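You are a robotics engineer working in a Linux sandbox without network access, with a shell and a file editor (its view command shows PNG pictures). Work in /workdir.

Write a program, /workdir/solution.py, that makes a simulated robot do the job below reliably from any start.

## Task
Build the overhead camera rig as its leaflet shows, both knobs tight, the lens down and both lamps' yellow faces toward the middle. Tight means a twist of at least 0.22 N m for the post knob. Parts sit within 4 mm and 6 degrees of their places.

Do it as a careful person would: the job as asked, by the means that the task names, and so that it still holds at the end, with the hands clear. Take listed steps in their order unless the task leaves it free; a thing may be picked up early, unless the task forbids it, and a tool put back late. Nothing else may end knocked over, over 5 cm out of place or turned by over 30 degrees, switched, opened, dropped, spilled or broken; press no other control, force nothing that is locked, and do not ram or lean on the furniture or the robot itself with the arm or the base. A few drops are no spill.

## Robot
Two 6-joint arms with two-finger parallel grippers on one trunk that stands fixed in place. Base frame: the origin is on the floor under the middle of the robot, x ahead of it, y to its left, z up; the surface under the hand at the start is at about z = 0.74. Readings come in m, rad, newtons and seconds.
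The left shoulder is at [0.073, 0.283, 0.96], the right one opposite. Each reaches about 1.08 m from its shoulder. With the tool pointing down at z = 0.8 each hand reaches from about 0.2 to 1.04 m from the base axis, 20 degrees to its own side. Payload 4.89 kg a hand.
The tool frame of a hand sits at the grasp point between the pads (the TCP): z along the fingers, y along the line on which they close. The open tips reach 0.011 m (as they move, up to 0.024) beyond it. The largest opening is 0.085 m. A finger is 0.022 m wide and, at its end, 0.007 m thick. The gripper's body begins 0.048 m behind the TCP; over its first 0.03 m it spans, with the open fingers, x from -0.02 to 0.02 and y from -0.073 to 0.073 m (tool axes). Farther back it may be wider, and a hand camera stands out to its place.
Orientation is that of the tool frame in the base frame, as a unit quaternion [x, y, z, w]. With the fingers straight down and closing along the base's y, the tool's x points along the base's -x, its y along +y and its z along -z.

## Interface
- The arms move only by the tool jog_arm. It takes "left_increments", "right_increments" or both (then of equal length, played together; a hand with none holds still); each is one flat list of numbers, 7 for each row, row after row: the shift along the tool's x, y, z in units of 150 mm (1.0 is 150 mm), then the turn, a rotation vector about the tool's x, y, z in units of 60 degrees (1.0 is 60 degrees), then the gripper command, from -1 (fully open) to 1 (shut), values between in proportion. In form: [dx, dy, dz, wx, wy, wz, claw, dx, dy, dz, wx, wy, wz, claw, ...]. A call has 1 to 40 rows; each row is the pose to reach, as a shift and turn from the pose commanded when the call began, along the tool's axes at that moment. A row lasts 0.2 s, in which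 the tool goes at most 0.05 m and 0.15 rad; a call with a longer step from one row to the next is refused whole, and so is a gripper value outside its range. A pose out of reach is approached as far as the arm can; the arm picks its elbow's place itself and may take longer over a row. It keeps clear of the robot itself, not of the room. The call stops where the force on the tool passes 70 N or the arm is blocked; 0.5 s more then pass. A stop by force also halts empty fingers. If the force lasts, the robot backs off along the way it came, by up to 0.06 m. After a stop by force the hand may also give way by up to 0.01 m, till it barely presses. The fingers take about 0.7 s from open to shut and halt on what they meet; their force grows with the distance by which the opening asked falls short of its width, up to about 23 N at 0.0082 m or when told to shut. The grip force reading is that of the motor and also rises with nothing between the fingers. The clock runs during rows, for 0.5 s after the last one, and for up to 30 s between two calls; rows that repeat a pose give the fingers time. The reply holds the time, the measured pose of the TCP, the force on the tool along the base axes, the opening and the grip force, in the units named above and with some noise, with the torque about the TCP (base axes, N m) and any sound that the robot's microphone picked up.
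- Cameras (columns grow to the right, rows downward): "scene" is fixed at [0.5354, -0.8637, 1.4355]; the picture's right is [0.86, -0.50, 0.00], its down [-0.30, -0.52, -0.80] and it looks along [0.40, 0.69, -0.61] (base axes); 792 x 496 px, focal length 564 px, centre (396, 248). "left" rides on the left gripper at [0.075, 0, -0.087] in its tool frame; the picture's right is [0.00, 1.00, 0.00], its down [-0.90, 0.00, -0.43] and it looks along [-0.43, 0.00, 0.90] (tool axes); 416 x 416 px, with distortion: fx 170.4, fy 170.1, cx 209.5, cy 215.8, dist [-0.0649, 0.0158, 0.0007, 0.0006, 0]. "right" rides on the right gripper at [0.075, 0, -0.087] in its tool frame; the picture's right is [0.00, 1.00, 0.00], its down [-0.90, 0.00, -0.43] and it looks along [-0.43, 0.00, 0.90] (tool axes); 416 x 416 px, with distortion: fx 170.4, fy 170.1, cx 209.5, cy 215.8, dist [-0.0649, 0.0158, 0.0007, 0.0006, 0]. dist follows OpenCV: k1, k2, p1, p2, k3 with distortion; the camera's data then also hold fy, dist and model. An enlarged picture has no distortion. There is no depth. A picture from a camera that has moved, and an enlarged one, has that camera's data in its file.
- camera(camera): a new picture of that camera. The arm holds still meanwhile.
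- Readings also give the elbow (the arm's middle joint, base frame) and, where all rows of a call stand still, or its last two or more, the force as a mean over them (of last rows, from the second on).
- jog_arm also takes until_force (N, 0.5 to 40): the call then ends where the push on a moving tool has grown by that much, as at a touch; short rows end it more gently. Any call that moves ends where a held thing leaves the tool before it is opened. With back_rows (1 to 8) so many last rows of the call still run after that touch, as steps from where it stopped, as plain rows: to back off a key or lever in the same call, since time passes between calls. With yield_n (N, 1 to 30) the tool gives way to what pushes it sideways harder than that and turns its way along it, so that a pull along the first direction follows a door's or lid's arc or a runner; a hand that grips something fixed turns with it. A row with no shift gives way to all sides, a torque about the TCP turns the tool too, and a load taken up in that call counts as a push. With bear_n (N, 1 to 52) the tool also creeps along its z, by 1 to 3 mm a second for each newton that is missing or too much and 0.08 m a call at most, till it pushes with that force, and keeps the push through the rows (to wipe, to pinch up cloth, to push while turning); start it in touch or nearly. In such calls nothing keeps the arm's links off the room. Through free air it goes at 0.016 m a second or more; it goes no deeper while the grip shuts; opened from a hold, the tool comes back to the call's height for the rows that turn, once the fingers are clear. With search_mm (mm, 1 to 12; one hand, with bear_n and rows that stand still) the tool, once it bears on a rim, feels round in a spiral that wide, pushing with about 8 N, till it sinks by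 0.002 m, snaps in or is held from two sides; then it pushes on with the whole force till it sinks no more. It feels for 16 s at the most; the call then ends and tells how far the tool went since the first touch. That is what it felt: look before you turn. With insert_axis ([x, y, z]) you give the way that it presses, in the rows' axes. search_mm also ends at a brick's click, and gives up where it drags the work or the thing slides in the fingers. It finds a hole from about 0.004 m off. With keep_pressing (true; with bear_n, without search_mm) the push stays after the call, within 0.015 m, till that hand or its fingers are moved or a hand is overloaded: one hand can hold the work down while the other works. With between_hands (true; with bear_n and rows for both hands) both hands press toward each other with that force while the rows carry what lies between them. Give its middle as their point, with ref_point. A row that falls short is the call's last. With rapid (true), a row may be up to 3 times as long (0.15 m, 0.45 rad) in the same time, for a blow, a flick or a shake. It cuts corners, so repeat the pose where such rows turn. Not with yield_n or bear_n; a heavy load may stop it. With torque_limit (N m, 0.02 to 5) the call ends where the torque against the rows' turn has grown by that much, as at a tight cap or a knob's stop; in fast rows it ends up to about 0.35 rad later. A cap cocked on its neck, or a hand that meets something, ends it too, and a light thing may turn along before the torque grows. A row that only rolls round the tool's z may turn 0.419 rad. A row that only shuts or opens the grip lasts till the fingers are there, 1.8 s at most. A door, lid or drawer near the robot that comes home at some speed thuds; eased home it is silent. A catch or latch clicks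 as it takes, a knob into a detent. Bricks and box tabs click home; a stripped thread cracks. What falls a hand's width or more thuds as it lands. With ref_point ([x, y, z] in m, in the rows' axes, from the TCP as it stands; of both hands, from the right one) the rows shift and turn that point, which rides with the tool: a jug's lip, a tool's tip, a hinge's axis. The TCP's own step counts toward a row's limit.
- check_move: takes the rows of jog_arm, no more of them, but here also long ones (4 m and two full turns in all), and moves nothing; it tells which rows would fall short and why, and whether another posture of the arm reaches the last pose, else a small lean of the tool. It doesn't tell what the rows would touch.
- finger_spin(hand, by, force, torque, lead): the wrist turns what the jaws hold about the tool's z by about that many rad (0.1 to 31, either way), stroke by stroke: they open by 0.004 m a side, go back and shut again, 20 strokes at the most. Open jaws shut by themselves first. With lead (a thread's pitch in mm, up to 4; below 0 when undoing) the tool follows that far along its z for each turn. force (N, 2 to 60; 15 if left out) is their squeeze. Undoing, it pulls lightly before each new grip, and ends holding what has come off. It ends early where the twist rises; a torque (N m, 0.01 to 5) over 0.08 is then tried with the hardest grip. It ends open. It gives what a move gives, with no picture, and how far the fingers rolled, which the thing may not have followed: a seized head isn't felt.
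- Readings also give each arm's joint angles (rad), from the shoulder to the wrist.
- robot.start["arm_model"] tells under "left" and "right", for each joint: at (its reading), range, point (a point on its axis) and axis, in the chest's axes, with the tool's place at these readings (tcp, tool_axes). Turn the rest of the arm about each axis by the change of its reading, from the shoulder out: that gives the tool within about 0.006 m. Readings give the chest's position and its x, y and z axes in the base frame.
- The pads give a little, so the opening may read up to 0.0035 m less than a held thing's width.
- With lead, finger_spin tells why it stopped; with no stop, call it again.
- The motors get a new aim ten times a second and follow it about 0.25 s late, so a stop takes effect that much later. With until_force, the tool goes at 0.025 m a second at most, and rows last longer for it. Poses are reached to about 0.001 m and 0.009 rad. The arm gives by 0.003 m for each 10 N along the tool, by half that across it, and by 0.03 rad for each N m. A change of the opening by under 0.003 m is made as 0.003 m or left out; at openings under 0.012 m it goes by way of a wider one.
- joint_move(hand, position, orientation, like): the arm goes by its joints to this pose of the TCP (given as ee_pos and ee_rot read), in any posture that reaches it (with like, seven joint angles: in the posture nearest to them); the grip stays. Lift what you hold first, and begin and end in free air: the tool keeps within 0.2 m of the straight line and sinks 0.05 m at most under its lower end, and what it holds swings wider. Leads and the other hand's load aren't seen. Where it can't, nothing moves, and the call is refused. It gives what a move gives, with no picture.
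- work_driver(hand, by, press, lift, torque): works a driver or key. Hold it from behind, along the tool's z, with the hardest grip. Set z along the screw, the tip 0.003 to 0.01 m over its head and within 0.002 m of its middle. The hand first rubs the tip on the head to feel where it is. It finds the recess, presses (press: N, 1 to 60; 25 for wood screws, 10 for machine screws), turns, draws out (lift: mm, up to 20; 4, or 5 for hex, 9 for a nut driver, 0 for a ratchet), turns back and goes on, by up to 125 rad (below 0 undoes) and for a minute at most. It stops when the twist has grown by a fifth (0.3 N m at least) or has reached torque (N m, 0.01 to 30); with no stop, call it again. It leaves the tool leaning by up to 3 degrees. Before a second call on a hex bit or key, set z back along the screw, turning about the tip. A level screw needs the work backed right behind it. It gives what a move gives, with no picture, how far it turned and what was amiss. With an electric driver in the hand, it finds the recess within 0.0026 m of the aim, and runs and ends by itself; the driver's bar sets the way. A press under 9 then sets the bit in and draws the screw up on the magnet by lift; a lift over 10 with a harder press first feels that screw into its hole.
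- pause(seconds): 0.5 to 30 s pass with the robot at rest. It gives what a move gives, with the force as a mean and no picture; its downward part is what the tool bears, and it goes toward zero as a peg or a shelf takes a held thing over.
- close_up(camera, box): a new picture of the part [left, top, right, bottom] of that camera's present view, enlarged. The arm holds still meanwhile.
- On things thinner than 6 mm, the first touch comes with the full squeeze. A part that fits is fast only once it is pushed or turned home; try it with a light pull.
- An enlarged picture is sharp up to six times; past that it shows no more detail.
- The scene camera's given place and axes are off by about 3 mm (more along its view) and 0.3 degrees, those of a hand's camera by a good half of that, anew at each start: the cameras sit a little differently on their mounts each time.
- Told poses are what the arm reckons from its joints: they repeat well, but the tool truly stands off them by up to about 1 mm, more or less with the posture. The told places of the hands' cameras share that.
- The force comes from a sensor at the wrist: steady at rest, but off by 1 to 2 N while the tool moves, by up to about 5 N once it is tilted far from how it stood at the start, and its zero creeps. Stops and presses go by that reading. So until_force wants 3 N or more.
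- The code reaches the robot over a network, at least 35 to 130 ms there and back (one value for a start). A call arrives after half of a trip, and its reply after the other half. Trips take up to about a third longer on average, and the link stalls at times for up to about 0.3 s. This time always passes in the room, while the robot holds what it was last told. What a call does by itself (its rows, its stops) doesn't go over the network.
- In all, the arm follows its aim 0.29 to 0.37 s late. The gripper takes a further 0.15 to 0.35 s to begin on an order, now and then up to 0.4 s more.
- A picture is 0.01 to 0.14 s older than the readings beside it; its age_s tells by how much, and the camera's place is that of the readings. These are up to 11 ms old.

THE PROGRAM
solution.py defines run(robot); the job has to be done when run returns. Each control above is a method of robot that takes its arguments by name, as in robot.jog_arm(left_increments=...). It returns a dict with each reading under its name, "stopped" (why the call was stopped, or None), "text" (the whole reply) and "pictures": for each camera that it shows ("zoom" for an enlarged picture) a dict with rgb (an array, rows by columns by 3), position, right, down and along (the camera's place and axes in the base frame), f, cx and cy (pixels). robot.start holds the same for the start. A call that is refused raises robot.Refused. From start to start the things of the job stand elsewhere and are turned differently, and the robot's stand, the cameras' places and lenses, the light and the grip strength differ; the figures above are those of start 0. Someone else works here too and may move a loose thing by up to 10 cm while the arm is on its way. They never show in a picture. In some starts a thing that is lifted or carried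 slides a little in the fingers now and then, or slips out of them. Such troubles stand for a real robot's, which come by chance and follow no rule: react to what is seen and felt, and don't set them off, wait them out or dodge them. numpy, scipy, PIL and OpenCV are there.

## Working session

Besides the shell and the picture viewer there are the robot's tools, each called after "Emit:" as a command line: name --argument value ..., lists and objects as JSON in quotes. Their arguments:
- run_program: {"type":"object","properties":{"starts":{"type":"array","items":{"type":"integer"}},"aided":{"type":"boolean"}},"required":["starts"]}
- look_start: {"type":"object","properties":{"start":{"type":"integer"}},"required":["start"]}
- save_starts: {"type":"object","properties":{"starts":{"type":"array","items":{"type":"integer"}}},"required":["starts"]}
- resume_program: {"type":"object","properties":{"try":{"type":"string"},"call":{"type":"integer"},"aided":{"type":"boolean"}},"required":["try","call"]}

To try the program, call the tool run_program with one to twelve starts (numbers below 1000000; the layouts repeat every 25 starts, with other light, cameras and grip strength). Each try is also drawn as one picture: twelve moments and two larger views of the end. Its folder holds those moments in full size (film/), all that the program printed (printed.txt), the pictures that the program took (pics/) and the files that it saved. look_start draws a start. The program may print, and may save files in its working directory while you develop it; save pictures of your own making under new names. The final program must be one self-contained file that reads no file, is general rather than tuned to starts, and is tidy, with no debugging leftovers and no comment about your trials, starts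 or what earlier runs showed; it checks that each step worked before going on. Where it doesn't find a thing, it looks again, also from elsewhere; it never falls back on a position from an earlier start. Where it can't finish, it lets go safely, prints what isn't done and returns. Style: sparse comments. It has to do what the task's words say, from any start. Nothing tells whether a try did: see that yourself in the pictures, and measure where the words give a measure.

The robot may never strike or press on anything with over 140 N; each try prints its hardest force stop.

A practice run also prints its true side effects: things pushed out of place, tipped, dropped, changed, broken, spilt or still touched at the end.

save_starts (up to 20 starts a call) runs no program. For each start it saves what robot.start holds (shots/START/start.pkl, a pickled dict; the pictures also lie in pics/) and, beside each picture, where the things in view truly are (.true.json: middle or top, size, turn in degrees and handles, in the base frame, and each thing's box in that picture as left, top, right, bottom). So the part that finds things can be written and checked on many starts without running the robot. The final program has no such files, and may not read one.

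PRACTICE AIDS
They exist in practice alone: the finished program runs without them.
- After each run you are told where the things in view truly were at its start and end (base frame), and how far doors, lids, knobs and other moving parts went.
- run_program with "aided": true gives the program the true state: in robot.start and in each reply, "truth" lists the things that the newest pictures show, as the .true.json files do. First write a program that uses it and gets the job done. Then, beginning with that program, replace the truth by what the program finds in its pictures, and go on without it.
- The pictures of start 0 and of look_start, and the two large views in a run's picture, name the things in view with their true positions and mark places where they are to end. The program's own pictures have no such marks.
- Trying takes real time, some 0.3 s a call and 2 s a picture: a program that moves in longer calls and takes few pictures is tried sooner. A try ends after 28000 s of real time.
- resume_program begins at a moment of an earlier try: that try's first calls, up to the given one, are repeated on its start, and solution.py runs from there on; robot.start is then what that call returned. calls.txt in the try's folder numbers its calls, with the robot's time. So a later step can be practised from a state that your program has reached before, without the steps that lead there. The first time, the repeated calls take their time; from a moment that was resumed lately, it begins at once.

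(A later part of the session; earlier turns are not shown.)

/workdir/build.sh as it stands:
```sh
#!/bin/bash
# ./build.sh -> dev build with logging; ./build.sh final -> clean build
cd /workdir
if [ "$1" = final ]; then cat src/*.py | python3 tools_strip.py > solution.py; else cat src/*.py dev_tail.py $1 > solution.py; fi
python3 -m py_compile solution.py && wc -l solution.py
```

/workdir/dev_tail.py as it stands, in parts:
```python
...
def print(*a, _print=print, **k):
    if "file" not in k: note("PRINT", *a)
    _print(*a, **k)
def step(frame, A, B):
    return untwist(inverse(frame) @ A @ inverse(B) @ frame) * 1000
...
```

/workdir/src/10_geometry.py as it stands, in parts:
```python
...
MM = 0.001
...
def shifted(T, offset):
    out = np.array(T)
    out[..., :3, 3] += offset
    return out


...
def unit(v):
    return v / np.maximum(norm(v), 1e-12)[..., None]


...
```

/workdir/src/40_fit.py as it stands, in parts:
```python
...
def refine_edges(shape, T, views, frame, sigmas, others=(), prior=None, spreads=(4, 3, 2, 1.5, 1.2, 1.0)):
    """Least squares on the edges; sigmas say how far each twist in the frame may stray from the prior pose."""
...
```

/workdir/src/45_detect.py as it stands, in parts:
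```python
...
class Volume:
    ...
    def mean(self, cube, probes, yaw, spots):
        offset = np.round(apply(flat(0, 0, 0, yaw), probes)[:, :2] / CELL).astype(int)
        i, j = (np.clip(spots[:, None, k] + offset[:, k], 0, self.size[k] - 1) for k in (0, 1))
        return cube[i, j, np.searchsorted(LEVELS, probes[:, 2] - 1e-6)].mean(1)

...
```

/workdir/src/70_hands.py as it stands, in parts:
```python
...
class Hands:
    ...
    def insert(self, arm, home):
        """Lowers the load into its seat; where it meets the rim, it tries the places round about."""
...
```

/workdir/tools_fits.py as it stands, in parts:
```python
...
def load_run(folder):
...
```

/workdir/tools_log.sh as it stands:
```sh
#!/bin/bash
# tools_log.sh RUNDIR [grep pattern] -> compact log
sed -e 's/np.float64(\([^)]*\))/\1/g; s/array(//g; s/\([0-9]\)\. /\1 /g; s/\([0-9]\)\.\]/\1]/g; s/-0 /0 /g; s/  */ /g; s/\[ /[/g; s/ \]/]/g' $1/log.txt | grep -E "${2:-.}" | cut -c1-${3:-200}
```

```bash
cd /workdir; ./tools_log.sh runs/019_start2 "MOUNT|OFFSET|probe|search|VERIFY|PRINT|cpu|STAGE|FETCH" 150 | sed 's/stopped in row . (.* hand)://; s/; the commanded.*//'; echo; ./tools_log.sh runs/019_start4 "MOUNT|OFFSET|probe|search|VERIFY|PRINT|cpu|STAGE|FETCH" 150 | sed 's/stopped in row . (.* hand)://; s/; the commanded.*//'
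```

```text
[110] FETCH knob 1.3568
[137] PRINT Trouble: the knob is not where it was
[183] MOUNT dish 0.38 -1 lean [34, 34] t 252.7
[205] OFFSET [0 0 0]
[207] probe [0 0] [-0.6 -0.3 8.1 2.8 0.1 -1.2] -> 0.5 True
[214] VERIFY dish 0.62 [-0.4 -0.7 0.4] 0.2
[214] MOUNT lamp 0.03 -1 lean [10, 10] t 317.3
[240] OFFSET [2.7 -0.9 0]
[242] probe [0 0] [0.5 -0.3 20.9 -0.9 -3.2 -0.4] -> 17.0 True
[243] search [3.6 -0.3 0.3 4.1 -25.6 0.9]  it sank and bears again, or is held from two sides
[251] VERIFY lamp 0.62 [-1.4 -0.7 1.3] 0.1
[251] MOUNT lamp 0.33 1 lean [20, 20] t 374.7
[275] OFFSET [1.7 2.2 0]
[277] probe [0 0] [0 0.4 20.8 3.1 0.2 0.3] -> 15.9 True
[278] search [-1.9 -4.1 -0.8 -27.2 0.9 3.4]  it sank and bears again, or is held from two sides
[286] VERIFY lamp 0.64 [0.2 -0.7 -0.3] 0.4
[286] MOUNT hood 0.34 1 lean [30, 30] t 435.6
[308] OFFSET [2.7 -0.9 0]
[310] probe [0 0] [-0.5 0 35.4 0.8 2 0.5] -> 29.5 True
[311] search [-3.6 -3 29 2.3 1.9 -5.3] None ['t: 494.8', 'left_ee_pos: [0.769, -0.2259, 0.8652]', 'left_ee_rot: [-0.052, 0.964, 0.015, 0.261]']
[317] probe [-2.5 -0.3] [-2.3 -0.3 35.2 -2 1 3.3] -> 29.9 True
[318] search [-2.5 -0.3 29.8 -4.2 -7.2 17.3] None ['t: 518.0', 'left_ee_pos: [0.7693, -0.2232, 0.8658]', 'left_ee_rot: [-0.063, 0.962, 0.015, 0.266]']
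[325] probe [2.5 0.3] [2.4 -0.3 35 2.4 3 -1.2] -> 29.3 True
[326] search [0 0.4 28.2 0.6 5 -1.7] None ['t: 542.7', 'left_ee_pos: [0.7723, -0.2225, 0.8645]', 'left_ee_rot: [-0.054, 0.964, 0.015, 0.259]']
[333] probe [-1 -2.3] [-1.6 -2.5 35.2 2.8 -1.3 -0.8] -> 29.5 True
[334] search [-1.5 -2.5 29.6 0.6 -5.1 -1.4] None ['t: 567.3', 'left_ee_pos: [0.7704, -0.2252, 0.8658]', 'left_ee_rot: [-0.054, 0.963, 0.015, 0.265]']
[340] probe [1 2.3] [1.2 2.6 34.7 -2.4 3.5 1.2] -> 29.5 True
[341] search [1.5 2.3 28.4 -7.6 6.2 -25.2] None ['t: 590.9', 'left_ee_pos: [0.7735, -0.2198, 0.8646]', 'left_ee_rot: [-0.043, 0.965, 0.008, 0.26]']
[347] probe [1.5 -2] [1.8 -2.6 35.1 -0.7 -4.3 1] -> 29.6 True
[348] search [1.9 -2.6 29.2 3.6 -6.4 14.7] None ['t: 614.2', 'left_ee_pos: [0.7741, -0.2251, 0.8652]', 'left_ee_rot: [-0.06, 0.961, 0.018, 0.271]']
[354] probe [-1.5 2] [-1.2 1.8 34.8 1.6 0.6 -3.5] -> -0.6 True
[361] VERIFY hood 0.63 [1.3 0.5 -0.5] 0.2
[361] MOUNT hood 0.08 1 lean [0, 0] t 633.0
[383] OFFSET [-1.1 2.6 0]
[385] probe [0 0] [0.1 -0.4 35.2 1.4 0.5 2] -> 29.4 True
[386] search [0.9 -1.6 29.1 -4.6 0.8 -14.1] None ['t: 692.4', 'left_ee_pos: [0.755, -0.011, 0.8669]', 'left_ee_rot: [-0.05, 0.999, -0.002, -0.002]']
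[392] probe [-2.5 -0.3] [-2.8 -0.2 35.4 4.6 0.1 4] -> 29.7 True
[393] search [4.7 -2.8 17 1.4 -160 -3.7]  it sank and bears again, or is held from two sides
[399] probe [2.5 0.3] [2.7 0 34.9 -2.8 3.9 -2.8] -> 29.3 True
[400] search [2.2 -1 29.3 -7.9 4.3 7.8] None ['t: 735.5', 'left_ee_pos: [0.7587, -0.0101, 0.865]', 'left_ee_rot: [-0.059, 0.994, -0.009, -0.09]']
[406] probe [-1 -2.3] [-1 -1.6 35.1 2.3 -1.4 -1.5] -> 29.1 True
[407] search [4.3 -1.4 16.4 -2.5 -147.5 -5.6]  it sank and bears again, or is held from two sides
[412] probe [1 2.3] [1.6 2.1 35.4 -3.7 -0.1 -3.2] -> 30.0 True
[413] search [1.9 2.9 30 -3.2 1.8 8.9] None ['t: 780.4', 'left_ee_pos: [0.7621, -0.0061, 0.8624]', 'left_ee_rot: [-0.059, 0.979, -0.011, -0.196]']
[422] probe [1.5 -2] [1.1 -2.5 35 -1.9 -4.5 4.1] -> 29.8 True
[423] search [-0.6 -4.9 28.7 0.4 -0.6 -16.7] None ['t: 807.6', 'left_ee_pos: [0.7604, -0.0141, 0.8608]', 'left_ee_rot: [-0.047, 0.98, -0.007, -0.194]'
[429] probe [-1.5 2] [-1.3 2.5 34.6 -3 -1.8 2.4] -> 29.7 True
[430] search [-1.5 3.9 30.1 -5.5 -11.9 2.8] None ['t: 830.5', 'left_ee_pos: [0.7577, -0.0051, 0.8626]', 'left_ee_rot: [-0.055, 0.98, -0.012, -0.189]']
[434] PRINT Trouble: the hood does not go into its seat
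[493] MOUNT hood 0.02 1 lean [0, 0] t 888.7
[517] OFFSET [-2.5 1.3 0]
[520] probe [0 0] [0.2 -0.1 35.2 2 -2.4 -1.5] -> 29.4 True
[521] search [1.8 0.6 28.1 -12.5 -11.6 -3.5] None ['t: 957.6', 'left_ee_pos: [0.7535, -0.0096, 0.8655]', 'left_ee_rot: [-0.052, 0.999, -0.004, 0.004]'
[527] probe [-2.5 -0.3] [-2.4 -0.1 35.3 -3.2 0 -4] -> 29.5 True
[528] search [-0.6 0.3 28.5 -9.7 -9.7 -4] None ['t: 980.8', 'left_ee_pos: [0.751, -0.0103, 0.8657]', 'left_ee_rot: [-0.051, 0.999, -0.003, 0.003]']
[534] probe [2.5 0.3] [3.1 0 34.9 4.3 2.2 1.9] -> 29.6 True
[535] search [1.5 -0.6 -0.4 2.1 -1.7 1.9]  it sank and bears again, or is held from two sides
[543] VERIFY hood 0.8 [-1.3 0.6 0] 0.2
[543] STAGE post 2.0691
[571] MOUNT post 1.02 -1 lean [20, 70] t 1045.3
[595] OFFSET [1.3 -2.5 0]
[598] probe [0 0] [0.1 0.1 32.3 -4.1 -0.3 -2.3] -> 28.4 True
[599] search [0.4 3.4 0.3 0.8 -20.6 -0.5]  it sank and bears again, or is held from two sides
[607] VERIFY post 0.51 [-1.3 0.1 0.6] 0.2
[607] MOUNT post 1.05 1 lean [20, 70] t 1116.8
[632] OFFSET [-2.4 1.5 0]
[635] probe [0 0] [-0.7 -0.6 32.9 -1.4 4.4 0.3] -> 0.9 True
[642] VERIFY post 0.62 [-1.3 0 0.6] 0.1
[642] MOUNT bar 0.11 -1 lean [0, 0] t 1182.3
[669] OFFSET [-2.7 -0.9 0]
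[672] probe [0 0] [-0.6 0 27 1.4 1.5 -2.4] -> 21.5 True
[673] search [0.6 0.9 21.5 12.6 -1.9 -10.9] None ['t: 1248.4', 'left_ee_pos: [0.4401, 0.5995, 1.0586]', 'left_ee_rot: [-0.003, 1.0, -0.001, 0.002]']
[679] probe [0.3 -2.5] [3.1 0.2 26.8 3.1 -3.4 0.1] -> 21.6 True
[680] search [3.2 -0.7 21.4 4.6 -2.1 -11.2] None ['t: 1271.3', 'left_ee_pos: [0.4402, 0.5994, 1.0586]', 'left_ee_rot: [-0.002, 1.0, -0.001, 0.002]']
[687] probe [-0.3 2.5] [-2 0.1 27 2.5 -1.7 -1] -> 21.3 True
[688] search [-1.9 1 21.3 2.6 1.1 -13.8] None ['t: 1296.2', 'left_ee_pos: [0.4401, 0.5994, 1.0587]', 'left_ee_rot: [-0.002, 1.0, -0.001, 0.002]']
[694] probe [2.3 -1] [1.5 1.8 27.3 -0.9 0.7 2] -> -0.5 True
[701] VERIFY bar 0.8 [-0.3 -1.1 -0.8] 0.2
[701] STAGE knob 1.1877
[727] MOUNT knob 0.13 1 lean [0, 0] t 1363.3
[750] OFFSET [2.8 0.5 0]
[755] probe [0 0] [0 -0.6 16.4 -2.9 -2.4 -0.4] -> 12.9 True
[756] search [-0.8 -1.1 12.7 -4.9 5 -15.2] None ['t: 1429.5', 'left_ee_pos: [0.808, 0.038, 0.9745]', 'left_ee_rot: [0.258, 0.966, -0.003, 0.026]']
[762] probe [-2.2 1.3] [-0.3 2.2 16.6 -0.3 -2.4 0.7] -> 12.3 True
[763] search [-0.2 1.5 12.3 0.9 -6.6 -13.8] None ['t: 1452.4', 'left_ee_pos: [0.8064, 0.0393, 0.9743]', 'left_ee_rot: [0.258, 0.966, 0.003, 0.024]']
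[770] probe [2.2 -1.3] [-0.2 -2.7 16.9 3.2 -3.2 1.3] -> 12.6 True
[771] search [0.4 -3.3 12.6 0 -6.5 -11.3] None ['t: 1476.7', 'left_ee_pos: [0.8104, 0.0377, 0.9744]', 'left_ee_rot: [0.253, 0.967, 0.003, 0.024]']
[781] probe [-2.2 -1.2] [-2.4 1.1 16.8 1.1 8.4 -2.5] -> 12.4 True
[782] search [-2.2 2.5 7.1 10.9 10.5 -24.8] None ['t: 1505.0', 'left_ee_pos: [0.8049, 0.0385, 0.969]', 'left_ee_rot: [0.263, 0.965, -0.004, 0.017]']
[796] VERIFY knob 0.63 [0.2 0.1 0.5] 1.3
[796] MOUNT knob 0.13 -1 lean [0, 0] t 1691.8
[819] OFFSET [0.1 -2.8 0]
[822] probe [0 0] [-0.1 -0.2 17.4 1.2 -2.9 -3.9] -> 10.5 True
[823] search [-3 1.1 5.9 7.4 0.8 -1.9] None ['t: 1754.9', 'left_ee_pos: [0.4428, 0.6015, 1.0569]', 'left_ee_rot: [0.004, 1.0, -0.003, -0.001]']
[837] VERIFY knob 0.65 [0.3 0 -0.3] 1.3
[837] MOUNT cradle 0.47 -1 lean [10, 10] t 1942.3
[862] OFFSET [-2.7 -0.7 0]
[864] probe [0 0] [-0.1 -0.6 16.9 0.3 0.2 0.4] -> 11.9 True
[865] search [0.2 2.8 -0.4 -1.4 20 0.3]  it sank and bears again, or is held from two sides
[873] VERIFY cradle 0.68 [0.9 -0.6 0.9] 0.2
[873] MOUNT camera 0.11 -1 lean [0, 0] t 2009.5
[895] OFFSET [-1.3 2.5 0]
[897] probe [0 0] [0.6 0.5 31.3 0.7 -1.3 -4.2] -> 0.4 True
[904] VERIFY camera 0.81 [-1 1.1 0.3] 0.4
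[904] MOUNT microphone 0.0 -1 lean [0, 0] t 2066.5
[927] OFFSET [0.7 -2.7 0]
[929] probe [0 0] [0.4 0.1 22.9 -1.5 -1.7 3.7] -> 19.0 True
[930] search [-0.3 2.6 0.8 4.8 3.9 -0.3]  it sank and bears again, or is held from two sides
[938] VERIFY microphone 0.65 [0.2 -0.5 2.5] 0.3
[938] MOUNT windscreen 0.0 -1 lean [0, 0] t 2122.0
[960] OFFSET [0 0 0]
[962] probe [0 0] [0.3 0.2 30.4 -1.4 -2.3 0.5] -> -3.6 True
[969] VERIFY windscreen 0.61 [-0.9 -0.1 -0.4] 0.2
[970] cpu 95.2786 rss 336

[116] FETCH cradle 1.8407
[144] MOUNT dish 0.24 -1 lean [19, 19] t 210.5
[166] OFFSET [0 0 0]
[168] probe [0 0] [0 0.1 7.9 0 0.3 2.7] -> 0.7 True
[175] VERIFY dish 0.65 [0.4 0.4 0.7] 0.2
[175] MOUNT lamp 0.05 -1 lean [0, 0] t 265.3
[197] OFFSET [2.7 -0.9 0]
[200] probe [0 0] [-0.2 0.3 20.8 -1.9 -0.5 -0.1] -> 16.3 True
[201] search [3.3 -0.6 0.3 -0.1 -4.6 -2]  it sank and bears again, or is held from two sides
[209] VERIFY lamp 0.66 [-0.4 -0.8 0.8] 0.6
[209] MOUNT lamp 0.05 1 lean [0, 0] t 324.5
[232] OFFSET [1.7 2.2 0]
[236] probe [0 0] [-0.2 0.1 20.7 -4.5 -1.1 1] -> 13.9 True
[237] search [-1.6 -1.6 0.2 2.2 10.6 -5]  it sank and bears again, or is held from two sides
[245] VERIFY lamp 0.64 [0.5 0.3 0.2] 0.3
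[245] MOUNT hood 0.02 -1 lean [0, 0] t 387.1
[268] OFFSET [2.7 -0.9 0]
[271] probe [0 0] [-0.4 0.2 35.4 -3.3 -2.9 4.6] -> 28.8 True
[272] search [0.9 -2.5 27.6 4.5 -7.3 4.6] None ['t: 451.9', 'left_ee_pos: [0.4398, 0.5998, 1.0594]', 'left_ee_rot: [-0.002, 1.0, 0.0, -0.002]']
[278] probe [-2.5 -0.3] [2.6 0.1 35 -0.1 -0.7 -2.2] -> 29.1 True
[279] search [1.9 -0.6 29 -7.9 3.7 -12.2] None ['t: 474.8', 'left_ee_pos: [0.4398, 0.5999, 1.0594]', 'left_ee_rot: [-0.002, 1.0, -0.001, -0.002]']
[285] probe [2.5 0.3] [-2.8 -0.3 35.1 0.7 1 -3] -> 28.9 True
[286] search [0.4 1.1 27.8 -9.2 1.5 3] None ['t: 497.7', 'left_ee_pos: [0.4398, 0.5999, 1.0593]', 'left_ee_rot: [-0.002, 1.0, -0.001, -0.002]']
[294] probe [-1 -2.3] [0.7 2.5 35.2 -0.7 2.9 -1.3] -> 29.0 True
[295] search [0.2 5.5 29.1 -0.9 -1.1 4.6] None ['t: 522.9', 'left_ee_pos: [0.4398, 0.5999, 1.0594]', 'left_ee_rot: [-0.002, 1.0, 0.0, -0.002]']
[305] probe [1 2.3] [-1.4 -2.1 34.7 -3.8 4.9 -1.9] -> 29.1 True
[306] search [1.4 -2.1 27.7 5.8 -1.6 -1.9] None ['t: 550.7', 'left_ee_pos: [0.4398, 0.5999, 1.0594]', 'left_ee_rot: [-0.002, 1.0, 0.0, -0.002]']
[314] probe [1.5 -2] [-1.7 1.9 35.4 -1.4 3.7 -3] -> 29.3 True
[315] search [-0.4 -0.9 -0.7 3.8 -10.5 -3]  it sank and bears again, or is held from two sides
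[323] VERIFY hood 0.78 [1.1 -0.2 -0.6] 0.9
[323] MOUNT hood 0.07 1 lean [0, 0] t 576.0
[347] OFFSET [-1.1 2.6 0]
[349] probe [0 0] [0.1 -0.2 35 -0.7 -0.7 -2.9] -> 29.6 True
[350] search [0.3 -0.4 29.5 -0.9 -4.7 13.2] None ['t: 641.0', 'left_ee_pos: [0.7757, -0.0093, 0.8665]', 'left_ee_rot: [-0.059, 0.998, -0.001, 0.003]']
[356] probe [-2.5 -0.3] [-2.4 -0.1 34.6 0.6 -1.1 -1] -> 29.8 True
[357] search [6.6 -2.8 20.3 0.7 -153.4 1.3]  it sank and bears again, or is held from two sides
[363] probe [2.5 0.3] [2.1 0.1 34.5 -1.6 0.8 3.5] -> 30.0 True
[364] search [0.4 -3.6 29 -1.4 4.7 3.5] None ['t: 680.5', 'left_ee_pos: [0.7772, -0.0121, 0.865]', 'left_ee_rot: [-0.052, 0.998, -0.002, -0.039]']
[371] probe [-1 -2.3] [-1.1 -2.4 35 -0.6 2.7 2.4] -> 29.0 True
[372] search [-3.2 -4.7 28.4 2.9 -13.5 12.3] None ['t: 704.5', 'left_ee_pos: [0.7731, -0.0139, 0.8641]', 'left_ee_rot: [-0.057, 0.998, 0.001, -0.03]']
[381] probe [1 2.3] [1.1 2.2 35.2 -1.5 -4.2 1.4] -> 30.4 True
[382] search [2.1 -3.2 -5.7 -23.6 -7.1 2.2] None ['t: 734.4', 'left_ee_pos: [0.7782, -0.0105, 0.8301]', 'left_ee_rot: [-0.052, 0.998, -0.013, -0.033]'
[391] VERIFY hood 0.71 [0.4 0.3 0] 0.3
[391] STAGE post 1.5576
[417] MOUNT post 0.98 -1 lean [30, 60] t 797.7
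[440] OFFSET [-2.5 1.3 0]
[443] probe [0 0] [-0.2 -0.1 33.1 -2.1 -3.2 -1.1] -> 26.3 True
[444] search [5.4 -1.8 0.6 13.1 -6.8 12.4] None ['t: 869.9', 'left_ee_pos: [0.4369, 0.5988, 1.0626]', 'left_ee_rot: [-0.002, 1.0, 0.002, 0.0]']
[453] VERIFY post 0.51 [-0.6 0.1 0.6] 0.1
[453] MOUNT post 0.92 1 lean [30, 60] t 879.4
[476] OFFSET [1.3 -2.5 0]
[481] probe [0 0] [0.1 -0.5 33.2 -0.6 2.8 3] -> 26.8 True
[482] search [-0.9 1.9 0.6 -3.9 -13.2 -0.7]  it sank and bears again, or is held from two sides
[490] VERIFY post 0.54 [-0.6 -0.5 0.5] 0.5
[490] MOUNT bar 0.09 -1 lean [0, 0] t 939.3
[520] OFFSET [-2.4 1.5 0]
[523] probe [0 0] [0.1 0.2 26.6 0.3 2.1 4.3] -> 11.2 True
[524] search [-0.3 0.7 -0.8 3.8 -94.4 1.7]  it sank and bears again, or is held from two sides
[532] VERIFY bar 0.78 [-1.4 1 -0.6] 0.3
[532] STAGE knob 1.0007
[558] MOUNT knob 0.35 1 lean [0, 0] t 1057.1
[582] OFFSET [-2.7 -0.9 0]
[585] probe [0 0] [0.1 -0.3 17.1 -1.3 3.2 4.8] -> 10.2 True
[586] search [-1.1 -1 9.9 -3.5 -3.7 -5.9] None ['t: 1121.7', 'left_ee_pos: [0.8223, 0.0364, 0.973]', 'left_ee_rot: [0.254, 0.967, 0.009, 0.006]']
[593] probe [-2.2 1.2] [0.5 2.7 17 -1 4.1 4] -> 10.4 True
[594] search [0.2 1.3 10.2 -4.3 1.1 -4.3] None ['t: 1146.0', 'left_ee_pos: [0.821, 0.039, 0.9732]', 'left_ee_rot: [0.249, 0.968, 0.006, 0.006]']
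[600] probe [2.2 -1.2] [0.6 -2.6 16.8 2.5 1.7 2.7] -> 10.2 True
[601] search [-0.4 -3.3 10.1 -1.3 0.6 -5.1] None ['t: 1169.2', 'left_ee_pos: [0.8249, 0.0363, 0.9731]', 'left_ee_rot: [0.249, 0.969, 0.007, 0.004]']
[608] probe [-2.2 -1.3] [-2.3 1.1 17.2 -2.9 -0.1 -1.1] -> 11.7 True
[609] search [-2.3 -0.3 11.5 -6.2 -3.1 -11.2] None ['t: 1193.3', 'left_ee_pos: [0.8223, 0.0355, 0.973]', 'left_ee_rot: [0.259, 0.966, 0.003, 0.009]']
[616] probe [2.2 1.3] [2.5 -1.1 17 1.6 -3.5 3.2] -> 7.6 True
[628] VERIFY knob 0.6 [-0.7 0.3 0.2] 1.4
[628] MOUNT knob 0.14 -1 lean [0, 0] t 1381.2
[651] OFFSET [2.8 0.5 0]
[654] probe [0 0] [0 0.2 17 -1.7 -2.5 0.4] -> 10.8 True
[655] search [-3.2 2.3 6.2 -15 14.2 -1.5] None ['t: 1444.6', 'left_ee_pos: [0.4381, 0.5985, 1.0598]', 'left_ee_rot: [-0.001, 1.0, 0.001, 0.001]']
[669] VERIFY knob 0.67 [0.1 0.3 -0.3] 1.3
[669] MOUNT cradle 0.06 -1 lean [0, 0] t 1623.9
[691] OFFSET [0.1 -2.8 0]
[697] probe [0 0] [-0.1 -0.6 17.2 -3.4 5.7 3.4] -> 12.5 True
[698] search [-2 0.9 0.2 -7.8 1.7 3.4]  it sank and bears again, or is held from two sides
[706] VERIFY cradle 0.63 [0.8 -1 0.4] 0.7
[706] MOUNT camera 0.11 -1 lean [0, 0] t 1682.6
[728] OFFSET [-2.7 -0.7 0]
[730] probe [0 0] [0.2 0.4 30.8 1.9 4 4.3] -> 22.5 True
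[731] search [-1.6 2.5 0.3 -5.6 -2.7 4.3]  it sank and bears again, or is held from two sides
[739] VERIFY camera 0.85 [0 1 0.3] 0.4
[739] MOUNT microphone 0.01 -1 lean [0, 0] t 1739.8
[761] OFFSET [-1.3 2.5 0]
[765] probe [0 0] [0.4 -0.1 23.2 0.2 -0.9 3.5] -> 19.0 True
[766] search [0.8 -3.9 1.2 3.4 -4 1.4]  it sank and bears again, or is held from two sides
[774] VERIFY microphone 0.66 [-0.2 -0.9 1.8] 0.3
[774] MOUNT windscreen 0.0 -1 lean [0, 0] t 1796.7
[799] OFFSET [0 0 0]
[801] probe [0 0] [-0.1 0.6 30.6 0.8 -0.8 -2.6] -> -1.6 True
[808] VERIFY windscreen 0.72 [-1.3 0.2 0] 0.4
[809] cpu 71.5796 rss 346
```

```bash
cd /workdir && ./tools_log.sh runs/019_start2 "loose" 100 | tr '\n' ';'; echo; ./tools_log.sh runs/019_start4 "loose" 100| tr '\n' ';'; python3 tools_fits.py runs/019 pics/f.png 2:137 2:137r 2:117 && echo ok
```

```text
[55] loose bar [0.57, 0.52] [-0.9 -0.1 -0.3 0 0 -2.6];[75] loose bar [0.54, 0.51] [-0.4 0.3 -0.7 0 0 1.1];[117] loose knob [0.32] [1.2 -0.3 -0.8 0 0 -5.2];[137] loose knob [0.0] [2.7 11 1.2 0 0 184.4];[193] loose dish [0.67] [0.1 -0.5 -0.1 0 0 0];[224] loose lamp [0.6, 0.42] [-1.2 -0.6 -0.4 0 0 8.7];[262] loose lamp [0.58, 0.25] [0.3 -0.4 -0.3 0 0 -3.8];[296] loose hood [0.6] [0.3 -0.2 -0.5 0 0 -0.7];[371] loose hood [0.71] [-1 0.5 -1.3 0 0 -0.7];[448] loose hood [0.8] [1.1 -0.3 -1.6 0 0 3.5];[504] loose hood [0.74] [0.3 0.2 -0.2 0 0 0.7];[549] loose post [0.55, 0.49] [-0.4 -0.4 0.3 0 0 0.3];[571] loose post [0.72, 0.61] [0.2 0 -0.3 0 0 -0.4];[582] loose post [0.66, 0.61] [0.9 0.4 0.4 0 0 1.9];[618] loose post [0.43, 0.4] [-0.8 -0.1 -0.1 0 0 -2.2];[657] loose bar [0.56, 0.53] [0.1 -1.5 0 0 0 2.1];[707] loose knob [0.51] [1.2 0.1 -0.5 0 0 1.5];[727] loose knob [0.46] [-0.8 -0.2 0.1 0 0 6.4];[738] loose knob [0.46] [0.3 -0.4 -1.3 0 0 -1.9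];[807] loose knob [0.52] [0.3 0.3 -0.5 0 0 -3.3];[848] loose cradle [0.56] [1.9 0.1 0.2 0 0 -1.5];[883] loose camera [0.91, 0.36] [1.5 -0.1 0 0 0 -1.7];[914] loose microphone [0.38] [0.4 0.1 -0.3 0 0 0];[948] loose windscreen [0.45] [0.2 -0.2 0.6 0 0 0];
[54] loose bar [0.53, 0.5] [-2.3 -0.6 -0.4 0 0 -0.7];[74] loose bar [0.79, 0.65] [-0.3 -0.3 -0.8 0 0 2.8];[123] loose cradle [0.57] [-0.4 -0.8 -0.2 0 0 0];[144] loose cradle [0.61] [0.6 0.1 -0.5 0 0 1.9];[154] loose dish [0.65] [-2.3 -0.6 -0.7 0 0 0];[185] loose lamp [0.76, 0.39] [-0.6 2.9 -0.9 0 0 -2.5];[220] loose lamp [0.72, 0.31] [0.4 0.3 0.4 0 0 -5.6];[256] loose hood [0.75] [0.5 1.1 -1.1 0 0 2.6];[334] loose hood [0.79] [-0.4 0.3 -1.5 0 0 -0.4];[397] loose post [0.71, 0.6] [0.2 -0.1 -0.5 0 0 -1];[417] loose post [0.67, 0.55] [0 0.5 -0.5 0 0 5.5];[428] loose post [0.65, 0.61] [-2.1 -0.9 -0.6 0 0 -2.3];[464] loose post [0.4, 0.38] [-0.3 0.3 0.2 0 0 -0.1];[505] loose bar [0.84, 0.64] [0 0.1 0 0 0 -0.1];[538] loose knob [0.5] [-0.8 -0.6 -0.2 0 0 -0.3];[558] loose knob [0.45] [-0.8 -0.2 -1.3 0 0 1.8];[569] loose knob [0.38] [-0.8 -1.5 -0.2 0 0 -2.7];[639] loose knob [0.5] [-0.1 0.2 -1 0 0 3.8];[679] loose cradle [0.61] [-0.2 -0.1 -0.3 0 0 -1.7];[716] loose camera [0.89, 0.35] [-0.6 -0.4 -0.4 0 0 1.4];[749] loose microphone [0.29] [-0.6 0.1 -0.8 0 0 0];[784] loose windscreen [0.56] [0.1 0.6 -0.4 0 0 0];ok
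```

View /workdir/pics/f.png

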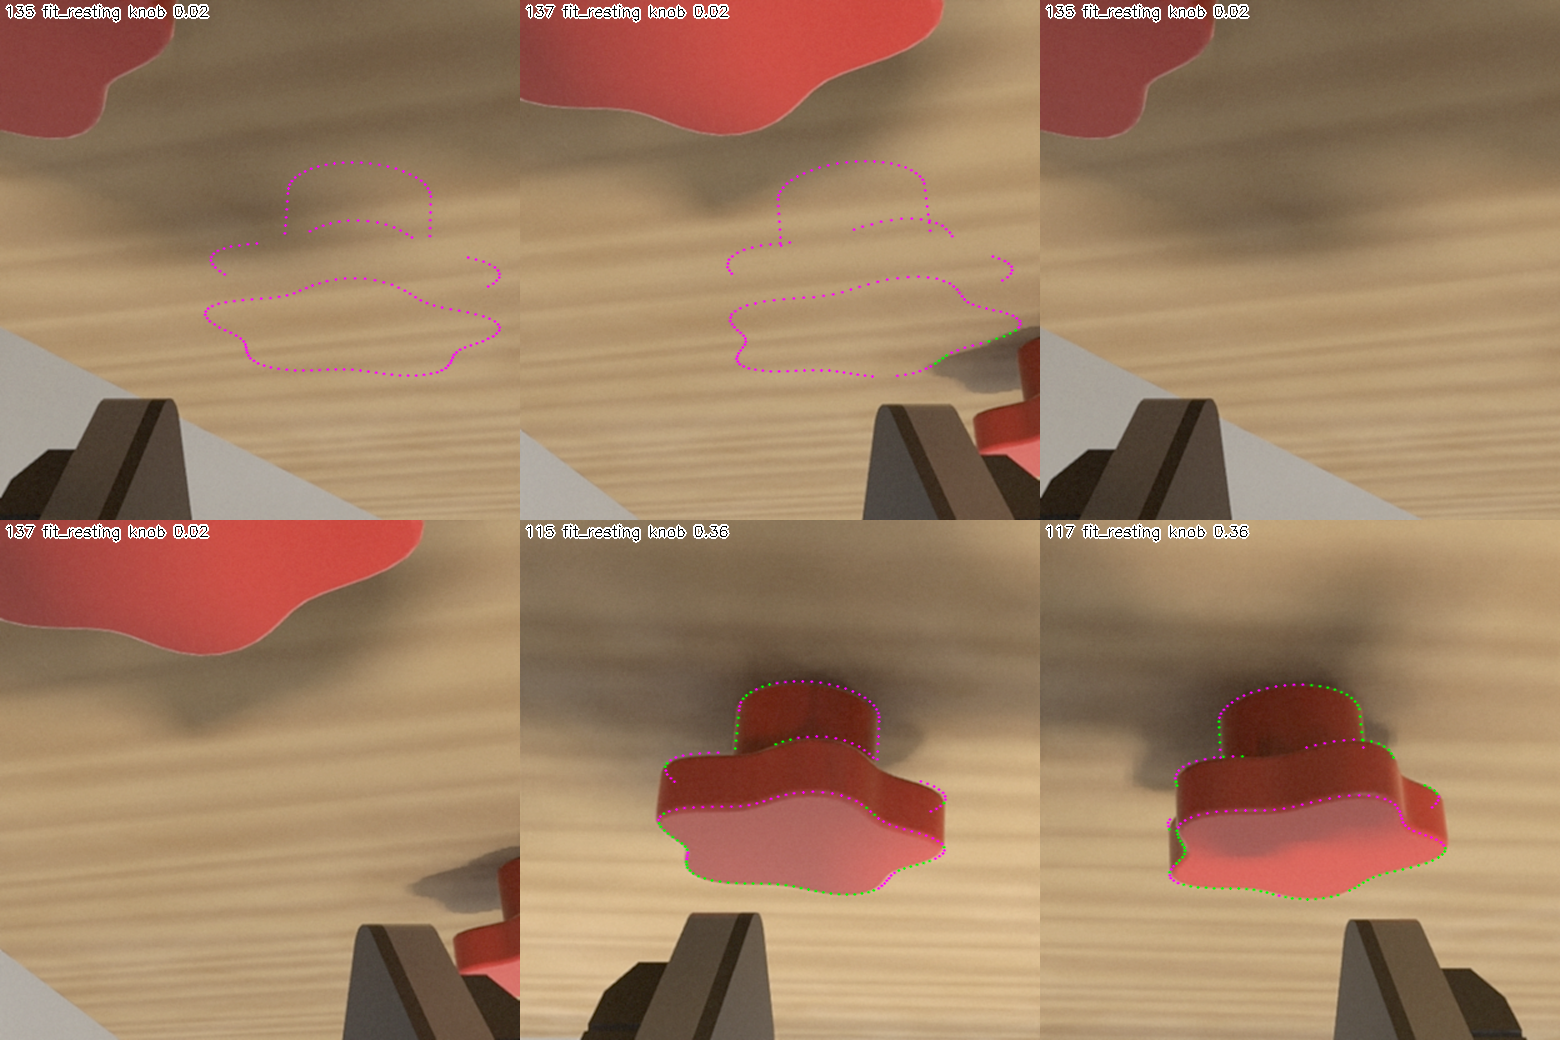

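```bash
cd /workdir && cat > /tmp/refit.py <<'EOF'
import sys; sys.path.insert(0,'/workdir')
from tools_fits import *
import time
for run in sys.argv[1:]:
    D=load_run(run); n=0; t0=time.time()
    for e in D['fits']:
        if e['score']<0.25: continue
        views=[D['view'][k] for k in e['views']]
        shape,T,frame,sig,others=e['shape'],e['prior'],e['frame'],e['sigmas'],e['bodies']
        sight=unit(frame[:3,3]-np.mean([v.eye for v in views],0))
        a=max((refine_edges(shape,shifted(e['fit'],sight*d*MM),views,frame,sig,others,T) for d in (-2,2)),key=lambda f:f.score)
        b=refine_edges(shape,e['fit'],views,frame,sig,others,T,spreads=(10,8,6,5,4,3,2,1.5,1.2,1.0))
        c=refine_edges(shape,e['fit'],views,frame,sig,others,T,spreads=(2,1.5,1.2,1.0,1.0,1.0))
        n+=1
        if max(a.score,b.score,c.score)>e['score']+0.03:
            print(e['call'],e['why'],e['kind'],'%.2f | %.2f %.2f %.2f'%(e['score'],a.score,b.score,c.score),*[step(frame,f.T,e['fit'])[:3].round(1) for f in (a,b,c)])
        for k in e['views']: D['view'].pop(k,None)
    print(run,n,time.time()-t0)
EOF
export OMP_NUM_THREADS=1; python3 /tmp/refit.py runs/019_start2 > /tmp/a.txt & python3 /tmp/refit.py runs/019_start4 > /tmp/b.txt; wait; cat /tmp/a.txt /tmp/b.txt
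```

```text
628 check_load post 0.80 | 0.84 0.80 0.83 [1.6 0.  0.1] [-0. -0.  0.] [1.1 0.  0. ]
748 check_load knob 0.57 | 0.62 0.62 0.60 [-0.6 -0.2  0.8] [-0.6 -0.2  0.8] [-0.5 -0.1  0.6]
750 check_load knob 0.58 | 0.62 0.62 0.60 [-0.7 -0.2  0.9] [-0.7 -0.2  0.8] [ 0.3  0.1 -0.3]
764 check_load knob 0.59 | 0.63 0.61 0.59 [-0.9 -0.3  1.1] [-0.9 -0.3  1.1] [ 0.  0. -0.]
runs/019_start2 213 23.677236080169678
323 measure_fixed hood 0.78 | 0.82 0.78 0.78 [ 0.3  0.  -0.2] [ 0.  0. -0.] [-0. -0. -0.]
365 check_load hood 0.70 | 0.71 0.75 0.70 [-0.  0. -0.] [-0.2 -0.  -0.2] [ 0.  0. -0.]
366 check_load hood 0.70 | 0.70 0.75 0.69 [-0.1 -0.  -0.1] [-0.2 -0.  -0.2] [-0. -0.  0.]
368 check_load hood 0.68 | 0.70 0.75 0.68 [-0.1 -0.  -0.1] [-0.2 -0.  -0.2] [-0. -0. -0.]
376 check_load hood 0.69 | 0.72 0.74 0.69 [-0.2 -0.  -0.2] [-0.2 -0.  -0.2] [-0. -0.  0.]
445 check_load post 0.53 | 0.66 0.47 0.53 [ 0.2 -0.  -0.1] [-0.  -0.  -0.8] [ 0.   0.  -0.1]
446 check_load post 0.51 | 0.65 0.49 0.52 [ 0.2 -0.  -0.1] [ 0.1  0.  -1.4] [ 0.2  0.  -1.7]
587 check_load knob 0.51 | 0.58 0.50 0.51 [-0.9 -0.2  1. ] [-1.3 -0.2  1.7] [ 0.1  0.  -0.1]
588 check_load knob 0.51 | 0.58 0.57 0.55 [-0.6 -0.1  0.8] [-0.6 -0.1  0.8] [ 0.2  0.  -0.3]
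590 check_load knob 0.56 | 0.60 0.60 0.59 [-0.6 -0.1  0.8] [-0.6 -0.1  0.8] [-0.5 -0.1  0.6]
595 check_load knob 0.52 | 0.59 0.58 0.59 [-0.5 -0.1  0.6] [-0.5 -0.1  0.6] [-0.4 -0.1  0.5]
596 check_load knob 0.52 | 0.58 0.58 0.58 [-0.3 -0.1  0.3] [-0.3 -0.1  0.3] [-0.2 -0.1  0.2]
598 check_load knob 0.51 | 0.58 0.57 0.58 [-0.5 -0.1  0.6] [-0.5 -0.1  0.6] [-0.4 -0.1  0.5]
runs/019_start4 184 22.010146617889404
```

Emit:
run_program --starts '[2]' --aided true

```text
start 2: the program ran to its end; ended at 34 s after 48 calls; force stops 0; side effects: none; picture: runs/020_start2/film.png
truly, at the start (base frame, m): rig base middle [0.879, -0.161, 0.76], turned -83.0 degrees; prop dish middle [1.092, -0.409, 0.756], turned -77.0 degrees; cross bar middle [0.703, -0.081, 0.754], turned -91.0 degrees; square post middle [0.795, 0.219, 0.75], turned -88.0 degrees; camera cradle middle [0.761, -0.437, 0.75], turned -86.0 degrees; pocket camera middle [0.907, -0.428, 0.766], turned 102.0 degrees; diffuser hood middle [0.944, 0.195, 0.756], turned 174.0 degrees; microphone middle [0.743, -0.328, 0.773], turned 75.0 degrees; video lamp middle [0.928, 0.066, 0.781], turned 104.0 degrees; microphone windscreen middle [0.686, -0.433, 0.761], turned 5.0 degrees; diffuser hood middle [0.786, 0.291, 0.756], turned -91.0 degrees; square post middle [0.793, 0.175, 0.75], turned -90.0 degrees; video lamp middle [0.801, 0.121, 0.781], turned -149.0 degrees; post knob middle [1.079, -0.317, 0.75], turned 93.0 degrees; post knob middle [0.894, -0.536, 0.75], turned -29.0 degrees; chili relish pot middle [0.677, 0.41, 0.758], turned -90.0 degrees
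truly, at the end (base frame, m): rig base middle [0.879, -0.161, 0.76], turned -83.0 degrees; prop dish middle [1.092, -0.409, 0.756], turned -77.0 degrees; cross bar middle [0.703, -0.081, 0.754], turned -91.0 degrees; square post middle [0.795, 0.219, 0.75], turned -88.0 degrees; camera cradle middle [0.761, -0.437, 0.75], turned -86.0 degrees; pocket camera middle [0.907, -0.428, 0.766], turned 102.0 degrees; diffuser hood middle [0.944, 0.195, 0.756], turned 174.0 degrees; microphone middle [0.743, -0.328, 0.773], turned 75.0 degrees; video lamp middle [0.928, 0.066, 0.781], turned 104.0 degrees; microphone windscreen middle [0.686, -0.433, 0.761], turned 5.0 degrees; diffuser hood middle [0.786, 0.291, 0.756], turned -91.0 degrees; square post middle [0.793, 0.175, 0.75], turned -90.0 degrees; video lamp middle [0.801, 0.121, 0.781], turned -149.0 degrees; post knob middle [1.079, -0.317, 0.75], turned 93.0 degrees; post knob middle [0.894, -0.536, 0.75], turned -29.0 degrees; artichoke fritter middle [0.677, 0.58, 0.758], turned -73.0 degrees
```

```bash
cd /workdir && cat runs/020_start2/log.txt
```

```text
[0] start 111 [105, 49] 2
[48] views 141 [141, 52] 2
[48] outline 148 [148, 53] 2
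[48] detect 262 [233, 54] 2
[48] clutter 262 [233, 54] 2
[48] 55d95decf000-7ffd27865000 ---p 00000000 00:00 0                          [rollup]
Rss:              239376 kB
Pss:              233899 kB
Pss_Dirty:        183796 kB
Pss_Anon:         183796 kB
Pss_File:          50103 kB
Pss_Shmem:             0 kB
Shared_Clean:       8548 kB
Shared_Dirty:          0 kB
Private_Clean:     47032 kB
Private_Dirty:    183796 kB
Referenced:       239376 kB
Anonymous:        183796 kB
KSM:                   0 kB
LazyFree:              0 kB
AnonHugePages:     32768 kB
ShmemPmdMapped:        0 kB
FilePmdMapped:         0 kB
Shared_Hugetlb:        0 kB
Private_Hugetlb:       0 kB
Swap:                  0 kB
SwapPss:               0 kB
Locked:                0 kB

[48] cpu 22.5703 rss 262
```

```bash
cd /workdir && ./build.sh
```

```text
2168 solution.py
```

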